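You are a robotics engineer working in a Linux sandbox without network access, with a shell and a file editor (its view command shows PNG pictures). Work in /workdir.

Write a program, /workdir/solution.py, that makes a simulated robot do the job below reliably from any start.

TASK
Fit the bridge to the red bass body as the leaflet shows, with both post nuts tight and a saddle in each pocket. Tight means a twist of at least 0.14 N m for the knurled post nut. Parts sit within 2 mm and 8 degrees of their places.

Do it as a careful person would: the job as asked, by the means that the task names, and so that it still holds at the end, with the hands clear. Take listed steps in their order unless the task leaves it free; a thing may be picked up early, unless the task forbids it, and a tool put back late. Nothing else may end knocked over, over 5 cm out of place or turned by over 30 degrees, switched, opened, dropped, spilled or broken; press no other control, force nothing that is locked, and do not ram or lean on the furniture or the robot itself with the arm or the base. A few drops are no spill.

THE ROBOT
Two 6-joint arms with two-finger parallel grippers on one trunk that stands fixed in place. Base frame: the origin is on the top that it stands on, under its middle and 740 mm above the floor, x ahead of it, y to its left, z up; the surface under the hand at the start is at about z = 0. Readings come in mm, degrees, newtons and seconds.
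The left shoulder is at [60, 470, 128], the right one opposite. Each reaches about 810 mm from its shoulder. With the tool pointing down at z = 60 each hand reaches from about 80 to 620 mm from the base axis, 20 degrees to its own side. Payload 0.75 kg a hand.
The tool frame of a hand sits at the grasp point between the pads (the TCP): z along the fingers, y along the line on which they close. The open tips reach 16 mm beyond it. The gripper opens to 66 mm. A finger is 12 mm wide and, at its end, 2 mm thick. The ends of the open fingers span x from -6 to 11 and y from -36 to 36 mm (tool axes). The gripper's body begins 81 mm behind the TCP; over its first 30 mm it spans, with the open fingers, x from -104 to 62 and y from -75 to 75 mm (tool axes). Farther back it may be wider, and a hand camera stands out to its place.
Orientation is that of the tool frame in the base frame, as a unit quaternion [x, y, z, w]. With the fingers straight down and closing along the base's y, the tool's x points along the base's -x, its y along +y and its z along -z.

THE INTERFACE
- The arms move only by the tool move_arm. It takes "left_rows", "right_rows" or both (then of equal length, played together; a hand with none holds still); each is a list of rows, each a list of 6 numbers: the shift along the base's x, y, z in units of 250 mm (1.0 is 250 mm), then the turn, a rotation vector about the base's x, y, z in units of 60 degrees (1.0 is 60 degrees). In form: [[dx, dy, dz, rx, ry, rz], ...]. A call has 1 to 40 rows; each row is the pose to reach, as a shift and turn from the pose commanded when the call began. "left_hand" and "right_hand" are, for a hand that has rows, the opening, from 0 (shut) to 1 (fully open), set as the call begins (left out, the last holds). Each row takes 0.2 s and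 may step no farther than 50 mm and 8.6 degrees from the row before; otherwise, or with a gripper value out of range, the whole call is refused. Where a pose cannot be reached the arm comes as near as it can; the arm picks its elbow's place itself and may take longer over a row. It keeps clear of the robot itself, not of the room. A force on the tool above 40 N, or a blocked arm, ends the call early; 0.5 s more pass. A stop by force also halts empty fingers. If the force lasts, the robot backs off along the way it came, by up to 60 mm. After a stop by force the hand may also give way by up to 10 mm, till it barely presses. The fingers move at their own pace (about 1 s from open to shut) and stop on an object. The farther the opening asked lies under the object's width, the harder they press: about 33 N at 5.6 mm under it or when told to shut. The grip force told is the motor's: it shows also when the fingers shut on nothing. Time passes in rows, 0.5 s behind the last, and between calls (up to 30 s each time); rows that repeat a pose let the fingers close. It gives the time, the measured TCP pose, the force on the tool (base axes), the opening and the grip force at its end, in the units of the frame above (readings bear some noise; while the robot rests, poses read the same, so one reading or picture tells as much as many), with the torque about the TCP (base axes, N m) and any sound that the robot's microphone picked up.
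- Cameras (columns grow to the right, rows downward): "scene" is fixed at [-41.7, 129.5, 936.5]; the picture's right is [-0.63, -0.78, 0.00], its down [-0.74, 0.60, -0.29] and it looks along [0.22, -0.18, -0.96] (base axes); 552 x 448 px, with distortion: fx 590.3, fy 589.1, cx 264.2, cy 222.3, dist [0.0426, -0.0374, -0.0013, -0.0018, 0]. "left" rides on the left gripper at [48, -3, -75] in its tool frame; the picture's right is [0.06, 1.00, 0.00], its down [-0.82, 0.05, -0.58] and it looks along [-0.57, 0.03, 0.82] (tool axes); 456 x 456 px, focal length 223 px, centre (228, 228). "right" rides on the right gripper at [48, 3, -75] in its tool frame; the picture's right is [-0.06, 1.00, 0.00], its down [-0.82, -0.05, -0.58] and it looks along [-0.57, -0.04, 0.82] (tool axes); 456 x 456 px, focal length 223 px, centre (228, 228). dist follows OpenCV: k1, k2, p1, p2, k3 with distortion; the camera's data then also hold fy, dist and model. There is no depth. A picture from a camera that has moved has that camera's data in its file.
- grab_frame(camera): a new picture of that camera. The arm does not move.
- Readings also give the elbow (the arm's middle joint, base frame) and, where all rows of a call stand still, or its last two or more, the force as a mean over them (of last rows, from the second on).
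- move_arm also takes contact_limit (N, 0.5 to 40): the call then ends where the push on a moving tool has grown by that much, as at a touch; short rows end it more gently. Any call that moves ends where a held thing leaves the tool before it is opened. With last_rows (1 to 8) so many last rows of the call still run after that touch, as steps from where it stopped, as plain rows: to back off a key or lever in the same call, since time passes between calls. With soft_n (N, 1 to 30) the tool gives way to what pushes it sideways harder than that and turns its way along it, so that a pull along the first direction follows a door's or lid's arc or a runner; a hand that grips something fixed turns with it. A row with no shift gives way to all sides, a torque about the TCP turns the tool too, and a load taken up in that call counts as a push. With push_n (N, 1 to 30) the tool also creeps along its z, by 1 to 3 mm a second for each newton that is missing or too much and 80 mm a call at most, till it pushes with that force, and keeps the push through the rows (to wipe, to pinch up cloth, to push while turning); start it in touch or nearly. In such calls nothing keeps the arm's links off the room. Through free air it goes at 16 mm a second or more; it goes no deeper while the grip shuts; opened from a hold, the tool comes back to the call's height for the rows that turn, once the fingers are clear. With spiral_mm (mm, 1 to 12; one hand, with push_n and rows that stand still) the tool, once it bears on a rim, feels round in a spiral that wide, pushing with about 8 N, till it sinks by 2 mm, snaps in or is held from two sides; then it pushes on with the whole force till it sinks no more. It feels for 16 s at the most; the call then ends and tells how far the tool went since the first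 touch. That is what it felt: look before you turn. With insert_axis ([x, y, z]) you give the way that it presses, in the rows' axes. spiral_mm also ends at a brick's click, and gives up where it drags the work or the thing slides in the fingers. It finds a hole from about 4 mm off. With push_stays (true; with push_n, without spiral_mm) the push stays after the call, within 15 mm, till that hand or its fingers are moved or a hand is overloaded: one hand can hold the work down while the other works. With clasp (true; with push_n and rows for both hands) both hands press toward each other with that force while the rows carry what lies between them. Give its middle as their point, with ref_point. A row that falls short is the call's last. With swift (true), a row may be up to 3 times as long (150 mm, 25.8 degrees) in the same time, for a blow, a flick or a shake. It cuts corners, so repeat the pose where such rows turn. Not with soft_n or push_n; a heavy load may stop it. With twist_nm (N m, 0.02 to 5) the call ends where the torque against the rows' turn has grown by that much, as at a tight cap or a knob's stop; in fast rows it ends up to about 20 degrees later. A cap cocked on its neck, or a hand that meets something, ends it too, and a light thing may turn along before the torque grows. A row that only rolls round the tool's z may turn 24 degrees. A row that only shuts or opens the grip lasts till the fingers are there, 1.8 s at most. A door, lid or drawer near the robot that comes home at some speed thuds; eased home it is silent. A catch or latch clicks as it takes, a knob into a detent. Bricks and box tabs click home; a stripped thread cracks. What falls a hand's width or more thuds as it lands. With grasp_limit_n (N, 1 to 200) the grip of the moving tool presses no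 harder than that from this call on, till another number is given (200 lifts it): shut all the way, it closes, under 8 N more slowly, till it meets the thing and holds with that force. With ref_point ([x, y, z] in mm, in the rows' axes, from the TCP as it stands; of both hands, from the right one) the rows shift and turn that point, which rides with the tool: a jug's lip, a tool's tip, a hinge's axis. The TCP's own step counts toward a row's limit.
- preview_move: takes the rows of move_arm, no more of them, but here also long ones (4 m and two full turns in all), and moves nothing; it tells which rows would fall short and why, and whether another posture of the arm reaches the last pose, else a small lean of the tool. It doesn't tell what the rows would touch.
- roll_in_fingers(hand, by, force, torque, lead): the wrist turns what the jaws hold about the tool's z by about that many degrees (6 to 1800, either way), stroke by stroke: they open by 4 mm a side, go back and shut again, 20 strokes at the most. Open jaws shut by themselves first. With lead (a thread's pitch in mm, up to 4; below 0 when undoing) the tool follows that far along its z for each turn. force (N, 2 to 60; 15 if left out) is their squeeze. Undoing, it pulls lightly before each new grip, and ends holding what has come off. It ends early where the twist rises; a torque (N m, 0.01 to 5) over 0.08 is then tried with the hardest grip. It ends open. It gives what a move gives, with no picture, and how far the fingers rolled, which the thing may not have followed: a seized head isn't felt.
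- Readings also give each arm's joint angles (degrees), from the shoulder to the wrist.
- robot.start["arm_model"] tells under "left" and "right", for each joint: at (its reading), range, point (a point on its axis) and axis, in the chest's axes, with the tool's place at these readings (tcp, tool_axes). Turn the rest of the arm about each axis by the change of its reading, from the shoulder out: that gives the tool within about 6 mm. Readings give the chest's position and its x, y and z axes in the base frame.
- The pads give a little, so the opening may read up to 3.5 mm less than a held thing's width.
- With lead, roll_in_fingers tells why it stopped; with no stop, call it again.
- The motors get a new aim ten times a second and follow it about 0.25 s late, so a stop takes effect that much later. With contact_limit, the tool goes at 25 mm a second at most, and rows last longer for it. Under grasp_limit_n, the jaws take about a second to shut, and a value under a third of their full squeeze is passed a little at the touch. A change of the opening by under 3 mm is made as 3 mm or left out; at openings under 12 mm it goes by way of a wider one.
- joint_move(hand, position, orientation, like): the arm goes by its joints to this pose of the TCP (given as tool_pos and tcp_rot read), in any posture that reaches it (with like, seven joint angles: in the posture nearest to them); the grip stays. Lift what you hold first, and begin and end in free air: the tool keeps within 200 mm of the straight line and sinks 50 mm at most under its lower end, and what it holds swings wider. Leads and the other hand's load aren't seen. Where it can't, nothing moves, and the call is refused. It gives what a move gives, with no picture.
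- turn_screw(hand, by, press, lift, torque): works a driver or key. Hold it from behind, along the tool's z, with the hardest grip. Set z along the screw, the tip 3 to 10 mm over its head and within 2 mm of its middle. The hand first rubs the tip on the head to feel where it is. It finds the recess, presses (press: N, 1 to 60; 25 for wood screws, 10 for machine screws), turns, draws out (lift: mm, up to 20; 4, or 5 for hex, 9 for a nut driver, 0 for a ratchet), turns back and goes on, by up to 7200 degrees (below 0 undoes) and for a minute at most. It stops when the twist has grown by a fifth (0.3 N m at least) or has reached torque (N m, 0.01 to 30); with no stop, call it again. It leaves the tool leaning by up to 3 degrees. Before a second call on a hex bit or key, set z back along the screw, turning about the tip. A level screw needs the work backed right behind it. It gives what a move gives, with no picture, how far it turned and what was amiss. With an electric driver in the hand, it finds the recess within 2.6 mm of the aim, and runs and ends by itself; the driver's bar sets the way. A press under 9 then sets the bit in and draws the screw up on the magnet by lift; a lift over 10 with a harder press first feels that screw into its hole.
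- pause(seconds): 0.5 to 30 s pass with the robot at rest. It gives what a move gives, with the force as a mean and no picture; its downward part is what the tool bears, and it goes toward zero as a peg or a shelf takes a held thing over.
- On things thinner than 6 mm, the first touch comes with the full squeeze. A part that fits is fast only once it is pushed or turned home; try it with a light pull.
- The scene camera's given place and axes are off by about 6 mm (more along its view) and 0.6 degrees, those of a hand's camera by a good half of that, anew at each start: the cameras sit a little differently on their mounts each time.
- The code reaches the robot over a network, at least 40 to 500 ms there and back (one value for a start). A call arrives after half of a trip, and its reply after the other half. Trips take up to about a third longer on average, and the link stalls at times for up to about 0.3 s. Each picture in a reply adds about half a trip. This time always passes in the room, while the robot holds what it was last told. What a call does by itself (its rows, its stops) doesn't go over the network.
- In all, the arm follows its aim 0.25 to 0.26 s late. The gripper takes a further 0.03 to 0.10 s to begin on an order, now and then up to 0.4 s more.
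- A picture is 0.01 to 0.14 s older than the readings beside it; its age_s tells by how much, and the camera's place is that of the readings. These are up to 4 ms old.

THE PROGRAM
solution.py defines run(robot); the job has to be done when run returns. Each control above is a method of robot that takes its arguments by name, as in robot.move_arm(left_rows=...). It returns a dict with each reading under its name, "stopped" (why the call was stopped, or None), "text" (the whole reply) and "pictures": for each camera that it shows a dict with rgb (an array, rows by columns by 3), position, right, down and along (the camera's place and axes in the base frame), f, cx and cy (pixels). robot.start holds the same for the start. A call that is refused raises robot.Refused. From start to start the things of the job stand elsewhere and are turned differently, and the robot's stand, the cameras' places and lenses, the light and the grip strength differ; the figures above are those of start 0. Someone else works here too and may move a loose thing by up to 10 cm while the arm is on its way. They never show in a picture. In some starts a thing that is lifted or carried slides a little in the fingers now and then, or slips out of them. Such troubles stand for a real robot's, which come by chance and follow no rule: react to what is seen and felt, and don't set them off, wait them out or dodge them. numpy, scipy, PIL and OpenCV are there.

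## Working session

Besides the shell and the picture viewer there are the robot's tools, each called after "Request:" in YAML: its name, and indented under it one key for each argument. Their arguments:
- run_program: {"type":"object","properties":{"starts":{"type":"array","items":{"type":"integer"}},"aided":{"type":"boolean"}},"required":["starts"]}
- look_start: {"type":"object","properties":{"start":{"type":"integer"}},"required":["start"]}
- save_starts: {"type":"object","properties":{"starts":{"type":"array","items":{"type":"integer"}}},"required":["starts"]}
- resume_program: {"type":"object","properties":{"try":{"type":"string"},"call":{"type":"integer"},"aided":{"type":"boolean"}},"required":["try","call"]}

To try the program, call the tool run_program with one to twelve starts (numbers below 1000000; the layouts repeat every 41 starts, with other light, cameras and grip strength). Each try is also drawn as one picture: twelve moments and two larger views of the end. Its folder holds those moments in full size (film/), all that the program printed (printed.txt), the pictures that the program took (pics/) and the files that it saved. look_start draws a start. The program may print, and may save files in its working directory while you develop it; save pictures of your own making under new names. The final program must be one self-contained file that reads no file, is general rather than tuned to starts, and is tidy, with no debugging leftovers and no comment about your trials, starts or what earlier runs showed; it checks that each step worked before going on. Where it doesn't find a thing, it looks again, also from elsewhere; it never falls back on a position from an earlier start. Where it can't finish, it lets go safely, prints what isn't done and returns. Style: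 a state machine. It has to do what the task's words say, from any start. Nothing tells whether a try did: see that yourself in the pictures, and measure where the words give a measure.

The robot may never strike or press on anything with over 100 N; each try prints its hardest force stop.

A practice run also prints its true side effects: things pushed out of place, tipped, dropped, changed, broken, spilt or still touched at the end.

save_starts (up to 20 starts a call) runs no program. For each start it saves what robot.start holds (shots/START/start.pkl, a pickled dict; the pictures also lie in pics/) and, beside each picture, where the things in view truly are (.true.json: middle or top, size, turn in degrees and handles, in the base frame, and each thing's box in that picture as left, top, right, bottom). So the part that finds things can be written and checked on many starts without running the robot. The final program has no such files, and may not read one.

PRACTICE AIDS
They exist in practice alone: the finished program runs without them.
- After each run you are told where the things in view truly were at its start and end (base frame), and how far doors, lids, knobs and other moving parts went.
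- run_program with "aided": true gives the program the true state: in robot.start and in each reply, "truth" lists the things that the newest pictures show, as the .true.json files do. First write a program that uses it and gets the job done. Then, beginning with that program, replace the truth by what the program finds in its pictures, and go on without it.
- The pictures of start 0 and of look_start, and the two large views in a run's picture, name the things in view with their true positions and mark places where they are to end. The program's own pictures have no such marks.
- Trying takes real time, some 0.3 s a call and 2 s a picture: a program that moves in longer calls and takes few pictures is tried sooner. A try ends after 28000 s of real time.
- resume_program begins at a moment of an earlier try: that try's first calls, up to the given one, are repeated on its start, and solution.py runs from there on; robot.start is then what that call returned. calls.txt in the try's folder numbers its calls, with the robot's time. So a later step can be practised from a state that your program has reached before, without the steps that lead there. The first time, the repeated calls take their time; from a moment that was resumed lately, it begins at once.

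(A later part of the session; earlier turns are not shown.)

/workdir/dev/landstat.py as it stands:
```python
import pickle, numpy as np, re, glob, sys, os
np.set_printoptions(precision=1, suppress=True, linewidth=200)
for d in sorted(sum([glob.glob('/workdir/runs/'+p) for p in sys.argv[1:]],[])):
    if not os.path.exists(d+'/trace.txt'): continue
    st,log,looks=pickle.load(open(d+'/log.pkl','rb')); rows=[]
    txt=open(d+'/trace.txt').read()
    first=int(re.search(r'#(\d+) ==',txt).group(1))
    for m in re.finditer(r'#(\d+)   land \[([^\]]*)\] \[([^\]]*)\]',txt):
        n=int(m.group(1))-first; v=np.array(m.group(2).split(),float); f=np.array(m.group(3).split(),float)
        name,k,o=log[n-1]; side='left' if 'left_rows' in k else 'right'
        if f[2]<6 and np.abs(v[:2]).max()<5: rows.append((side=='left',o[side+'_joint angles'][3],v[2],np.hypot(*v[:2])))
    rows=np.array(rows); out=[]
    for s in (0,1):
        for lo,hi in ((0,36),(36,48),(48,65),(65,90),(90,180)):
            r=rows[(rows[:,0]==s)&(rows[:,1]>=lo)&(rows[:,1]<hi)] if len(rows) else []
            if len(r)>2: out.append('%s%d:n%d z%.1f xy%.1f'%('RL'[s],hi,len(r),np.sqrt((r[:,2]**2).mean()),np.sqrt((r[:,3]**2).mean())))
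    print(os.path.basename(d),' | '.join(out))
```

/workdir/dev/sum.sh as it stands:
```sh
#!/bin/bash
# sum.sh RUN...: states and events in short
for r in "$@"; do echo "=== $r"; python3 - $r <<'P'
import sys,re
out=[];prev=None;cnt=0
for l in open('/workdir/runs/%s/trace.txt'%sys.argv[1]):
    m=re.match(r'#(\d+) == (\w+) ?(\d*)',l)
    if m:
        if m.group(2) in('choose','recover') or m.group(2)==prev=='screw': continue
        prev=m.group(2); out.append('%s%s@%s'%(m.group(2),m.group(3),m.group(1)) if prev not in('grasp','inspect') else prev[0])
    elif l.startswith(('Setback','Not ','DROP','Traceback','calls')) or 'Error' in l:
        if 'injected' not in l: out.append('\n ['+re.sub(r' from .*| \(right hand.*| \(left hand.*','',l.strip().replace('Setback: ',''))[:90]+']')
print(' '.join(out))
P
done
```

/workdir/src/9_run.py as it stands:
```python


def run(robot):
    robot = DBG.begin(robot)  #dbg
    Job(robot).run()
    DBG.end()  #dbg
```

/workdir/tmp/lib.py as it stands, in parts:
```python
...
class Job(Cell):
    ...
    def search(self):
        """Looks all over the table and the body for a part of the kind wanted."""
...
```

Request:
run_program:
  starts: [9,10,17,28]
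  aided: true

```text
start 9: the program ran to its end; ended at 1853 s after 569 calls; force stops 0; side effects: none; picture: runs/044_start9/film.png
truly, at the start (base frame, mm): bridge bar middle [73.0, 153.0, 5.0], turned -46.0 degrees; brass saddle middle [408.0, 171.0, 8.0], turned 7.0 degrees; brass saddle middle [305.0, 135.0, 8.0], turned 37.0 degrees; brass saddle middle [435.0, 227.0, 8.0], turned -67.0 degrees; brass saddle middle [369.0, 150.0, 8.0], turned 44.0 degrees; knurled post nut middle [154.0, 34.0, 5.0], turned 147.0 degrees; knurled post nut middle [205.0, 206.0, 5.0], turned 78.0 degrees; red bass body middle [383.0, -124.0, 32.0], turned -90.0 degrees; pole piece middle [301.0, 309.0, 19.0], turned 90.0 degrees; pole piece middle [265.0, 309.0, 19.0], turned 90.0 degrees; pole piece middle [301.0, 343.0, 19.0], turned 90.0 degrees; pole piece middle [265.0, 343.0, 19.0], turned 90.0 degrees; pole piece middle [301.0, 377.0, 19.0], turned 90.0 degrees; pole piece middle [265.0, 377.0, 19.0], turned 90.0 degrees; pole piece middle [301.0, 411.0, 19.0], turned 90.0 degrees; pole piece middle [265.0, 411.0, 19.0], turned 90.0 degrees
truly, at the end (base frame, mm): bridge bar middle [381.0, 12.0, 52.0], turned -89.0 degrees; brass saddle middle [390.0, 12.0, 60.0], turned 91.0 degrees; brass saddle middle [352.0, 15.0, 60.0], turned 91.0 degrees; brass saddle middle [409.0, 10.0, 60.0], turned -90.0 degrees; brass saddle middle [371.0, 13.0, 60.0], turned 91.0 degrees; knurled post nut middle [330.0, 12.0, 62.0], turned 157.0 degrees; knurled post nut middle [430.0, 13.0, 62.0], turned 58.0 degrees; red bass body middle [382.0, -122.0, 32.0], turned -89.0 degrees
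Setback: the nut is not as it was
Setback: injected drop of the nut
Setback: injected drop of the nut
calls 569 real s 1434 cpu 67

start 10: the program ran to its end; ended at 1715 s after 524 calls; force stops 0; side effects: none; picture: runs/044_start10/film.png
truly, at the start (base frame, mm): bridge bar middle [488.0, -13.0, 5.0], turned 75.0 degrees; brass saddle middle [365.0, -151.0, 8.0], turned 11.0 degrees; brass saddle middle [124.0, -194.0, 8.0], turned -13.0 degrees; brass saddle middle [319.0, -173.0, 8.0], turned 39.0 degrees; brass saddle middle [230.0, -84.0, 8.0], turned -168.0 degrees; knurled post nut middle [95.0, -136.0, 5.0], turned 151.0 degrees; knurled post nut middle [408.0, -165.0, 5.0], turned -170.0 degrees; red bass body middle [333.0, -424.0, 32.0], turned -90.0 degrees; alnico bar middle [308.0, 435.0, 18.0], turned -90.0 degrees; brass base plate middle [233.0, 435.0, 26.0], turned -90.0 degrees; bridge leaflet middle [592.0, -280.0, 133.0], turned -90.0 degrees; pickup leaflet middle [592.0, 250.0, 133.0], turned -90.0 degrees
truly, at the end (base frame, mm): bridge bar middle [323.0, -292.0, 52.0], turned 91.0 degrees; brass saddle middle [352.0, -294.0, 60.0], turned 91.0 degrees; brass saddle middle [294.0, -289.0, 60.0], turned -89.0 degrees; brass saddle middle [314.0, -291.0, 60.0], turned -89.0 degrees; brass saddle middle [332.0, -292.0, 60.0], turned -89.0 degrees; knurled post nut middle [273.0, -293.0, 62.0], turned -38.0 degrees; knurled post nut middle [373.0, -290.0, 61.0], turned 30.0 degrees; red bass body middle [327.0, -426.0, 32.0], turned -88.0 degrees; alnico bar middle [308.0, 435.0, 18.0], turned -90.0 degrees; brass base plate middle [233.0, 435.0, 26.0], turned -90.0 degrees; bridge leaflet middle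 [592.0, -280.0, 133.0], turned -90.0 degrees; pickup leaflet middle [592.0, 250.0, 133.0], turned -90.0 degrees; pole piece middle [251.0, 111.0, 19.0], turned 90.0 degrees; pole piece middle [215.0, 111.0, 19.0], turned 90.0 degrees; pole piece middle [251.0, 77.0, 19.0], turned 90.0 degrees; pole piece middle [215.0, 77.0, 19.0], turned 90.0 degrees
Setback: injected drop of the nut
Setback: injected drop of the saddle
Setback: injected drop of the saddle
calls 524 real s 1334 cpu 73

start 17: the program ran to its end; ended at 2625 s after 816 calls; force stops 1, the hardest at 44 N; side effects: none; picture: runs/044_start17/film.png
truly, at the start (base frame, mm): bridge bar middle [547.0, -23.0, 5.0], turned 78.0 degrees; brass saddle middle [150.0, -238.0, 8.0], turned 88.0 degrees; brass saddle middle [101.0, -130.0, 8.0], turned -69.0 degrees; brass saddle middle [353.0, -131.0, 8.0], turned -121.0 degrees; brass saddle middle [213.0, -56.0, 8.0], turned -116.0 degrees; knurled post nut middle [105.0, -269.0, 5.0], turned 173.0 degrees; knurled post nut middle [423.0, -128.0, 5.0], turned -46.0 degrees; red bass body middle [333.0, -424.0, 32.0], turned -90.0 degrees; alnico bar middle [308.0, 435.0, 18.0], turned -90.0 degrees; bridge leaflet middle [592.0, -280.0, 133.0], turned -90.0 degrees; pickup leaflet middle [592.0, 250.0, 133.0], turned -90.0 degrees
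truly, at the end (base frame, mm): bridge bar middle [332.0, -295.0, 52.0], turned 91.0 degrees; brass saddle middle [322.0, -295.0, 60.0], turned 91.0 degrees; brass saddle middle [341.0, -296.0, 60.0], turned -89.0 degrees; brass saddle middle [303.0, -293.0, 60.0], turned 91.0 degrees; brass saddle middle [360.0, -298.0, 60.0], turned -89.0 degrees; knurled post nut middle [281.0, -297.0, 62.0], turned 35.0 degrees; knurled post nut middle [381.0, -294.0, 62.0], turned 124.0 degrees; red bass body middle [335.0, -430.0, 32.0], turned -88.0 degrees; alnico bar middle [308.0, 435.0, 18.0], turned -90.0 degrees; brass base plate middle [233.0, 435.0, 26.0], turned -90.0 degrees; bridge leaflet middle [592.0, -280.0, 133.0], turned -90.0 degrees; pickup leaflet middle [592.0, 250.0, 133.0], turned -90.0 degrees; pole piece middle [251.0, 111.0, 19.0], turned 90.0 degrees; pole piece middle [215.0, 111.0, 19.0], turned 90.0 degrees; pole piece middle [251.0, 77.0, 19.0], turned 90.0 degrees; pole piece middle [215.0, 77.0, 19.0], turned 90.0 degrees
Setback: injected drop of the nut
Setback: injected drop of the saddle
Setback: injected drop of the saddle
calls 816 real s 2144 cpu 97

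start 28: the program ran to its end; ended at 3383 s after 1024 calls; force stops 1, the hardest at 40 N; side effects: none; picture: runs/044_start28/film.png
truly, at the start (base frame, mm): bridge bar middle [343.0, 199.0, 5.0], turned -83.0 degrees; brass saddle middle [229.0, 206.0, 8.0], turned -106.0 degrees; brass saddle middle [435.0, 198.0, 8.0], turned 16.0 degrees; brass saddle middle [457.0, 278.0, 8.0], turned 93.0 degrees; brass saddle middle [272.0, 127.0, 8.0], turned 40.0 degrees; knurled post nut middle [486.0, 228.0, 5.0], turned 31.0 degrees; pole piece middle [301.0, 343.0, 19.0], turned 90.0 degrees; pole piece middle [301.0, 309.0, 19.0], turned 90.0 degrees; pole piece middle [301.0, 377.0, 19.0], turned 90.0 degrees; wound coil middle [368.0, 360.0, 6.0], turned -88.0 degrees; pole piece middle [265.0, 343.0, 19.0], turned 90.0 degrees; pole piece middle [265.0, 309.0, 19.0], turned 90.0 degrees; wound coil middle [428.0, 360.0, 6.0], turned -93.0 degrees; pole piece middle [301.0, 411.0, 19.0], turned 90.0 degrees; pole piece middle [265.0, 377.0, 19.0], turned 90.0 degrees; red bass body middle [383.0, -124.0, 32.0], turned -90.0 degrees
truly, at the end (base frame, mm): bridge bar middle [380.0, 13.0, 52.0], turned -89.0 degrees; brass saddle middle [389.0, 13.0, 60.0], turned -89.0 degrees; brass saddle middle [408.0, 11.0, 60.0], turned -89.0 degrees; brass saddle middle [351.0, 16.0, 60.0], turned -89.0 degrees; brass saddle middle [370.0, 14.0, 60.0], turned 90.0 degrees; knurled post nut middle [429.0, 14.0, 62.0], turned 8.0 degrees; knurled post nut middle [329.0, 13.0, 62.0], turned 69.0 degrees; pole piece middle [301.0, 411.0, 19.0], turned 90.0 degrees; pole piece middle [301.0, 377.0, 19.0], turned 90.0 degrees; pole piece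 middle [301.0, 343.0, 19.0], turned 90.0 degrees; pole piece middle [265.0, 411.0, 19.0], turned 90.0 degrees; pole piece middle [265.0, 377.0, 19.0], turned 90.0 degrees; pole piece middle [265.0, 343.0, 19.0], turned 90.0 degrees; pole piece middle [301.0, 309.0, 19.0], turned 90.0 degrees; wound coil middle [368.0, 360.0, 6.0], turned -88.0 degrees; pole piece middle [265.0, 309.0, 19.0], turned 90.0 degrees
Setback: the body is not in sight
Setback: the nut has slid in the fingers
Setback: the left arm: stopped in row 10 (left hand): the fo
calls 1024 real s 2683 cpu 116
```

```bash
cd /workdir; sed -i "s/l.strip().replace('Setback: ','').replace('.0','')\[:150\]/re.sub(r' from .*| \\\\(right hand.*| \\\\(left hand.*','',l.strip().replace('Setback: ',''))[:90]/" dev/sum.sh; dev/sum.sh $(ls runs | grep '^044') | cut -c1-520; python3 dev/landstat.py '044*'
```

```text
=== 044_start10
survey@0 approach0@30 g set_down0@41 approach0@49 g fit_bar0@59 i approach1@72 g start_nut1@81 screw1@94 tighten1@140 approach2@168 g set_down2@177 approach2@183 g start_nut2@192 
 [DROP nut] retrace2@198 examine2@202 screw2@209 tighten2@259 approach3@290 g fit_saddle3@301 
 [DROP saddle] retrace3@307 examine3@311 approach3@318 g fit_saddle3@327 
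 [DROP saddle] retrace3@333 examine3@337 pluck3@344 set_down3@351 approach3@359 g fit_saddle3@371 i examine4@383 approach4@390 g fit_saddle4@399 
 [DROP saddle] retrace4@404 examine4@408 pluck4@415 set_down4@421 examine4@427 approach4@434 g fit_saddle4@445 i approach5@458 g fit_saddle5@469 i approach6@479 g set_down6@490 approach6@496 g fit_saddle6@505 i review@517 finish6@523 
 [calls 524 real s 1334 cpu 73]
=== 044_start17
survey@0 approach0@30 g set_down0@42 approach0@50 g fit_bar0@60 i approach1@73 g start_nut1@83 screw1@95 tighten1@140 tighten1@172 tighten1@203 tighten1@240 approach2@278 g start_nut2@287 
 [DROP nut] retrace2@292 examine2@296 approach2@303 g start_nut2@312 screw2@325 tighten2@367 approach3@401 g fit_saddle3@412 
 [DROP saddle] retrace3@418 approach3@418 g fit_saddle3@427 
 [DROP saddle] retrace3@433 approach3@435 g fit_saddle3@448 i examine4@458 approach4@465 g 
 [the saddle is not as it was] examine4@476 approach4@483 g 
 [the right arm: stopped in row 5] approach4@497 g fit_saddle4@509 
 [DROP saddle] retrace4@515 examine4@519 approach4@526 g fit_saddle4@535 
 [DROP saddle] retrace4@541 examine4@545 pluck4@552 set_down4@558 examine4@564 approach4@571 g set_down4@580 examine4@586 approach4@593 g fit_saddle4@602 i examine5@614 pluck5@621 
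 [the fingers do not get round the saddle] examine5@626 approach5@632 g 
 [the fingers do not get round the saddle] examine5@653 approach5@660 g 
 [the fingers do not get round the saddle] examine5@674 pluck5@681 set_down5@687 examine5@693 approach5@700 g fit_saddle5@709 i search6@719 examine6@766 approach6@773 g set_down6@782 approach6@788 g fit_saddle6@798 i review@811 finish6@815 
 [calls 816 real s 2144 cpu 97]
=== 044_start28
survey@0 
 [the body is not in sight] survey@25 approach0@53 g fit_bar0@63 i approach1@77 g start_nut1@87 
 [the nut has slid in the fingers] set_down1@96 approach1@102 g start_nut1@111 
 [the left arm: stopped in row 10] set_down1@119 approach1@125 g start_nut1@135 
 [DROP nut] retrace1@140 examine1@144 pluck1@151 set_down1@158 examine1@166 approach1@173 g set_down1@186 examine1@192 approach1@199 g start_nut1@208 
 [the nut is upside down] set_down1@238 approach1@247 g set_down1@258 approach1@264 g start_nut1@273 screw1@287 tighten1@330 screw1@369 tighten1@383 tighten1@415 tighten1@448 tighten1@484 examine2@516 approach2@523 g set_down2@532 examine2@538 approach2@545 g set_down2@554 examine2@560 approach2@567 g start_nut2@579 screw2@591 tighten2@633 tighten2@663 tighten2@693 approach3@730 g fit_saddle3@742 i approach4@763 g fit_saddle4@776 i approach5@791 g fit_saddle5@803 
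 [DROP saddle] retrace5@809 examine5@811 approach5@818 g set_down5@830 approach5@836 g fit_saddle5@848 
 [DROP saddle] retrace5@854 examine5@858 approach5@865 g set_down5@877 approach5@883 g fit_saddle5@893 i examine6@904 approach6@911 g fit_saddle6@921 
 [DROP saddle] retrace6@926 examine6@928 approach6@935 g 
 [the fingers do not get round the saddle] examine6@950 approach6@957 g 
 [the fingers do not get round the saddle] examine6@972 pluck6@979 set_down6@987 examine6@994 approach6@1001 g fit_saddle6@1010 i review@1021 finish6@1023 
 [calls 1024 real s 2683 cpu 116]
=== 044_start9
survey@0 approach0@29 g fit_bar0@39 i approach1@53 
 [the nut is not as it was] retrace1@57 approach1@57 g start_nut1@66 
 [DROP nut] retrace1@71 examine1@75 approach1@83 g set_down1@93 approach1@99 g start_nut1@109 
 [DROP nut] retrace1@114 examine1@118 approach1@126 g set_down1@137 approach1@143 g start_nut1@152 screw1@165 tighten1@227 examine2@263 approach2@270 g start_nut2@280 
 [the nut is upside down] set_down2@312 examine2@318 approach2@325 g set_down2@334 examine2@340 approach2@347 g set_down2@356 examine2@362 approach2@369 g start_nut2@379 screw2@391 tighten2@437 approach3@469 g fit_saddle3@480 i approach4@492 g fit_saddle4@503 
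 [DROP saddle] retrace4@509 examine4@513 approach5@520 g fit_saddle5@531 i approach6@543 g fit_saddle6@556 i review@566 finish6@568 
 [calls 569 real s 1434 cpu 67]
044_start10 R180:n49 z0.7 xy0.9 | L48:n3 z1.6 xy1.1
044_start17 R180:n61 z0.9 xy1.7
044_start28 L36:n45 z3.6 xy1.0 | L48:n13 z2.9 xy0.7 | L65:n19 z1.5 xy0.7 | L90:n19 z1.7 xy1.4 | L180:n25 z0.7 xy1.4
044_start9 L36:n24 z2.9 xy0.9 | L48:n4 z1.5 xy0.5 | L65:n21 z1.7 xy0.6 | L90:n4 z0.8 xy1.0 | L180:n14 z0.8 xy0.7
```

```bash
cd /workdir; cat > dev/ev.sh <<'E'
#!/bin/bash
# ev.sh RUN from to [pattern]: short events between calls
python3 - "$@" <<'P'
import sys,re
run,a,b=sys.argv[1],int(sys.argv[2]),int(sys.argv[3]); pat=sys.argv[4] if len(sys.argv)>4 else 'DROP|plan|judge|grasp off|Setback|roomiest|pluck off|new '
n=0
for l in open('/workdir/runs/%s/trace.txt'%run):
    m=re.match(r'\s*#(\d+)',l)
    if m: n=int(m.group(1))
    if a<=n<=b and re.search(pat,l):
        l=re.sub(r'(judge \[\([^)]*\), \([^)]*\)).*?\] \[',r'\1 [',l); l=re.sub(r'stopped in row.*','',l); l=re.sub(r'(\d)\.0\b',r'\1',l); l=re.sub(r'(\.\d)\d(?=[ \]])',r'\1',l) if 'judge' not in l else l
        print(re.sub(r' +',' ',l.strip())[:190])
P
E
chmod +x dev/ev.sh; dev/ev.sh 044_start17 409 497; echo ...; dev/ev.sh 044_start17 614 722; echo; dev/ev.sh 044_start28 921 987
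```

```text
#409 grasp off [-0.5 0.3 0.1 -0.0 0.1 0.0]
DROP saddle from [ 359.4 -265.9 86.8 ] [([150, -238, 8], 0), ([101, -130, 8], 0), ([362, -267, 48], 0), ([213, -56, 8], 0)]
Setback: injected drop of the saddle
#418 plan saddle right 0.1 True [ 148.7 -239.1 21.1 0. 0. 0. ]
#420 plan saddle right 0.1 True [ 149.0 -239.8 20.9 0. 0. -0.3]
#424 grasp off [ 0.7 -1.3 -0.6 0.2 0.0 -0.2]
DROP saddle from [ 189.5 -237.7 48.2] [([191, -236, 8], 0), ([101, -130, 8], 0), ([362, -267, 48], 0), ([213, -56, 8], 0)]
Setback: injected drop of the saddle
#435 new saddle [ 189.3 -237.4 0. ]
#435 plan saddle right 0.6 True [209.3 -56.3 21.1 0. 0. 0. ]
#437 plan saddle right 0.6 True [209.8 -58.0 19.8 0. 0. -24.7]
#439 plan saddle right 0.4 True [210.1 -58.1 19.7 0. 0. -25.2]
#445 grasp off [-0.4 0.1 0.0 -0.0 0.1 -0.1]
#465 judge [(0.82, 0, 0, 7), (0.81, 0, 0, 7) [ 188.34 -237.69 0.21 -0. -0.28 -1.29] ('TRUE', [191, -236, 8], 89, 0)
#465 plan saddle right 7.4 True [ 185.8 -237.6 21.3 0. 0. 178.7]
#468 plan saddle right 6.6 True [ 185.7 -237.6 21.0 -0. 0. 178.7]
Setback: the saddle is not as it was
#483 judge [(0.86, 1, 0, 6), (0.86, 0, 0, 6) [ 188.51 -236.13 -0.48 -1.08 -0.06 -2.35] ('TRUE', [191, -234, 8], 87, 0)
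#483 plan saddle right 9.5 True [ 191.0 -236.1 20.6 -0. 0. -2.3]
#485 plan saddle right 9.1 True [ 190.6 -236.1 21.0 -0. 0. -2.5]
#490 grasp off [-6.5 -9.9 8.3 1.8 0.2 1.1 ]
Setback: the right arm:
#497 plan saddle right 27.1 True [ 93.5 -137.4 21.1 0. 0. 0. ]
...
#621 judge [(0.83, 0, 0, 7), (0.82, 0, 0, 7) [ 188.5 -235.7 0.01 -0.2 -0.21 -2.53] ('TRUE', [191, -234, 8], 87, 0)
#621 roomiest -3.8 [-132.2 58.7 19.2 0. 0. 15. ]
#624 pluck off [ 0.8 -15.8 11.6 2.6 1.4 1.0] ('TRUE', [192, -234, 8], 87, 0)
Setback: the fingers do not get round the saddle
#632 judge [(0.82, 0, 0, 5), (0.81, 0, 0, 6) [ 188.29 -235.37 -1.44 -0.58 0.21 -3.64] ('TRUE', [192, -234, 8], 87, 0)
#632 plan saddle right 17.4 False [ 180.8 -234.8 17.9 -27.6 0.8 174.2]
#634 plan saddle right 16.4 True [ 186.0 -235.1 21.0 -0. 0. 177.3]
#636 plan saddle right 16.6 True [ 186.2 -235.1 20.9 -0. 0. 176.8]
#644 grasp off [ 7.0 6.6 4.0 -1.0 0.0 -0.4]
#648 grasp off [ 3.4 4.3 5. -0.7 -0.0 -1.1]
#651 grasp off [ 1.3 3.4 5.4 -0.8 -0.2 0.1]
Setback: the fingers do not get round the saddle
#660 judge [(0.9, 0, 0, 6), (0.9, 0, 0, 6) [ 188.45 -235.56 -0.72 -0.91 0.28 -3.1 ] ('TRUE', [192, -234, 8], 87, 0)
#660 plan saddle right 19.7 True [ 190.9 -235.5 20.3 0. 0. -3.1 ]
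#662 plan saddle right 18.7 True [ 190.9 -235.2 20.8 0. 0. -2.4]
#666 grasp off [-5.2 -5.6 2.7 1.1 -0.2 0. ]
#669 grasp off [-4.2 -5.5 3.9 1.2 -0.2 0.8]
#672 grasp off [-4.3 -5.5 3.7 1.1 -0.1 -0.1]
Setback: the fingers do not get round the saddle
#681 judge [(0.9, 0, 0, 6), (0.89, 1, 0, 6) [ 188.46 -235.73 -0.17 -0.75 -0.49 -2.59] ('TRUE', [192, -234, 8], 87, 0)
#681 roomiest -3.7 [-135.3 60.5 19.0 0. 0. 105. ]
#684 pluck off [-0.5 -0.4 0.0 0.2 -0.3 0.0] ('TRUE', [192, -234, 8], 87, 0)
#700 judge [(0.82, 0, 0, 6), (0.81, 0, 0, 6) [ 182.85 -199.99 -0.43 -0.23 -0.07 30.41] ('TRUE', [187, -198, 8], 119, 0)
#700 plan saddle right 0.6 True [ 184.9 -198.7 20.6 -0. 0. 30.4]
#702 plan saddle right 0.2 True [ 184.9 -198.8 20.8 -0. 0. 30.7]
#706 grasp off [-0.7 0.0 0.1 0.3 -0.0 0.2]

DROP saddle from [372.0 124.4 100.9] [([389, 13, 60], 0), ([408, 11, 60], 0), ([378, 123, 8], 0), ([370, 14, 60], 0)]
Setback: injected drop of the saddle
#928 new saddle [372.1 124.9 0. ]
#935 judge [(0.86, 0, 0, 6), (0.85, 0, 0, 6) [371.63 124.64 -0.51 0.22 0.04 131.88] ('TRUE', [378, 123, 8], -138, 0)
#935 plan saddle left 7.5 True [373.3 122.7 20.5 0. 0. -48.1]
#937 plan saddle left 6.5 True [373.1 122.9 20.9 0. 0. -47.6]
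#941 grasp off [ 2.4 0.3 15.8 -0.2 1.2 -1.7]
#945 grasp off [ 0.2 -6.3 6.8 0.0 0.4 -0.4]
#948 grasp off [ 0.0 -3.4 9.2 0.0 0.5 -0.8]
Setback: the fingers do not get round the saddle
#957 judge [(0.81, 0, 0, 6), (0.8, 0, 0, 5) [371.6 124.77 -0.88 0.27 -0.4 132.91] ('TRUE', [378, 123, 8], -138, 0)
#957 plan saddle left 13.8 True [373.3 122.8 20.2 -0. -0. -47.0]
#959 plan saddle left 12.8 True [373.2 122.9 20.7 -0. -0. -47.7]
#963 grasp off [ 1.2 -3.4 10.6 0.0 0.6 -1.1]
#967 grasp off [ 0.2 -5.8 6.9 0.1 0.3 -0.6]
#970 grasp off [ 0.2 -2.7 9.4 0.0 0.5 -1.7 ]
Setback: the fingers do not get round the saddle
#979 judge [(0.91, 0, 0, 6), (0.91, 0, 1, 6) [371.75 124.59 -0.39 0.81 0.19 131.78] ('TRUE', [378, 123, 8], -138, 0)
#979 roomiest -4 [ 0.7 106.3 18.0 -0. -0. -105. ]
#984 pluck off [ 0.2 0.9 -0.4 -0.2 -0.2 -0.1] ('TRUE', [378, 123, 8], -138, 0)
```

```bash
cd /workdir && dev/ev.sh 044_start28 0 50 'body|fingers|Setback|errors' | head -24; echo; dev/ev.sh 044_start28 84 120 'in hand|land|from place|pressed|Setback|grasp off'
```

```text
#9 fingers right 104 0.9 [-2.4 1.1 -1.6]
#9 fingers right 102 0.9 [-2.8 1.1 -0.6]
#9 fingers right 104 0.9 [-2.8 1.1 -0.5 ]
#9 fingers right 110 1 [-2.8 1.1 -0.4 ]
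#18 fingers left 98 0.8 [-1.9 0.4 -0.1 ]
#18 fingers left 106 0.9 [-1.8 0.5 0.7]
#18 fingers left 108 0.9 [-1.9 0.5 0.8]
#18 fingers left 98 0.8 [-1.8 0.5 0.8]
Setback: the body is not in sight
#33 fingers right 101 0.9 [-0.0 0.0 -0.0]
#33 fingers right 106 0.9 [ 0.0 0.0 -0.1]
#33 fingers right 102 0.9 [-0. -0.0 -0.0]
#33 fingers right 110 1 [-0. 0. 0.0]
#33 body right 167 0.9 [374.5 12.4 2.4 0.5 -0.0 1.6]
#33 body right 119 0.9 [374.8 12.7 -2.5 -0.2 -0.1 1.3]
#33 body right 114 0.8 [383.1 8.3 -2.2 -0.1 -1.0 -0.4]
#42 fingers left 101 0.9 [-0.0 -0.0 0.0]
#42 fingers left 108 0.9 [-0.0 -0.0 -0.0]
#42 fingers left 107 0.9 [-0.0 0. 0.1]
#42 fingers left 106 0.9 [-0.0 0.0 -0.0]
#44 body left 171 0.9 [377.1 -5.2 3.3 -2.8 0.2 -0.9]
#47 body right 161 0.9 [375.8 11.1 -1.2 -0.6 0.8 0.6]
#49 body right 146 0.8 [377.6 12.8 -0.2 -0.1 -0.0 0.6]

#84 grasp off [ 0.1 -0.8 0.6 0.1 0.1 0.0]
#87 in hand 40 0.8 0.8 change [-0.3 0.1 0.9 -0.1 -0.7 -0. ] at [ 0.3 0.1 19.2] width 17.1
#90 in hand 46 0.9 0.9 change [-0.2 0.0 0.0 -0.1 -0.6 -0. ] at [ 0.0 0.1 19.2] width 17.1
#90 part from place [ -0.8 2.6 26.1 0.8 -2.8 -151.6] ('TRUE', [433, 11, 89], -121, 4)
#92 land [ 0.7 -0.5 -3.2 0.0 0.3 -0.0] [-5.5 6.5 -3.3]
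#93 land [ 0.0 -0.3 -1.3 0.1 0.1 -0.1] [ 2.4 -2. 0.9]
#94 in hand 50 0.9 0.9 change [-3.0 -0.0 0.5 0.1 -2.7 0.0] at [-3. 0.1 19.8] width 16.7
Setback: the nut has slid in the fingers
#98 in hand 47 0.9 0.9 change [ 0.0 0.0 0. -0.0 0.4 -0. ] at [-2.9 0.1 19.8] width 16.7
#107 land [-0.2 0.0 0.4 0.0 -0.0 0.1] [ 2.6 -0.9 -1. ]
#108 grasp off [-0.3 0.1 0.2 0.0 -0.0 0.1]
#111 in hand 45 0.9 0.9 change [-0.4 0.1 0.8 -0.0 -0.7 -0. ] at [-0.2 0.1 18.7] width 16.7
#113 in hand 41 0.8 0.8 change [-0.2 0.0 0.2 -0.1 -1.3 -0.0] at [-0.5 0.1 19.0] width 16.7
#113 part from place [ 0.6 -1.4 28.9 0.2 -3.0 -121.9] ('TRUE', [433, 9, 91], -44, 5)
#115 land [-0.1 -0.6 -2.1 -0.0 0.1 -0.1] [ 9.1 -11.1 2.2]
#116 land [-1.0 -1.0 4.6 -0.1 -0.2 -0.0] [ 4.4 -6.3 3. ]
Setback: the left arm:
```

```bash
cd /workdir; wc -l src/*; cat build.sh; cat src/1_geometry.py
```

```text
   89 src/1_geometry.py
  465 src/2_vision.py
  227 src/3_arm.py
  156 src/4_world.py
  401 src/5_cell.py
  514 src/6_job.py
    6 src/9_run.py
   94 src/debug.py
 1952 total
#!/bin/bash
# build.sh [tail-file]: development build;  build.sh final: the clean program
cd /workdir
if [ "$1" = final ]; then cat src/[1-9]_*.py | grep -v '#dbg$' > solution.py
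else cat src/[1-8]_*.py src/debug.py > tmp/lib.py; cat tmp/lib.py ${1:-src/9_run.py} > solution.py; fi
python3 -m py_compile solution.py
"""Fits the bridge to the bass body: the bar onto the posts, both nuts tight, four saddles in.

Lengths are in mm and angles in degrees.  A pose is a 4 x 4 matrix; a twist is a shift followed
by a rotation vector, both in the base's axes.  The arms' readings are some degrees off, so each
arm is calibrated from its own pictures, and every grasp and fit is steered by the hand's camera.
"""
from collections import Counter, namedtuple
from itertools import islice, product

import cv2
import numpy as np
from scipy import ndimage
from scipy.spatial.transform import Rotation


class Setback(Exception):
    """A step did not work; the state machine decides how to go on."""


# ------------------------------------------------------------------ poses

def pose(position=(0, 0, 0), axes=np.eye(3)):
    T = np.eye(4)
    T[:3, :3], T[:3, 3] = axes, position
    return T


def rotation(vector):
    return cv2.Rodrigues(np.radians(np.asarray(vector, float)))[0]


def turn(x=0., y=0., z=0.):
    return pose(axes=rotation([x, y, z]))


def shift(x=0., y=0., z=0.):
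    return pose([x, y, z])


def lying(x, y, yaw):
    """The pose of a thing that stands on the table."""
    return shift(x, y) @ turn(z=yaw)


def flattened(T):
    return lying(*T[:2, 3], yaw_of(T))


def inverse(T):
    return pose(-T[:3, :3].T @ T[:3, 3], T[:3, :3].T)


def moved(T, twist):
    return pose(T[:3, 3] + twist[:3], rotation(twist[3:]) @ T[:3, :3])


def between(A, B):
    """The twist that takes pose B to pose A."""
    spin = Rotation.from_matrix(A[:3, :3] @ B[:3, :3].T).as_rotvec(degrees=True)
    return np.r_[A[:3, 3] - B[:3, 3], spin]


def placed(T, points):
    return np.asarray(points) @ T[:3, :3].T + T[:3, 3]


def yaw_of(T):
    return np.degrees(np.arctan2(T[1, 0], T[0, 0]))


def tilt_of(T):
    return np.degrees(np.arccos(np.clip(T[2, 2], -1, 1)))


def wrapped(angle, period=360):
    return (angle + period / 2) % period - period / 2


def norm(v):
    return np.linalg.norm(v, axis=-1)


def nearest_rotation(columns):
    u, _, v = np.linalg.svd(np.array(columns, float).T)
    return u @ v


DOWN = turn(y=180)
```

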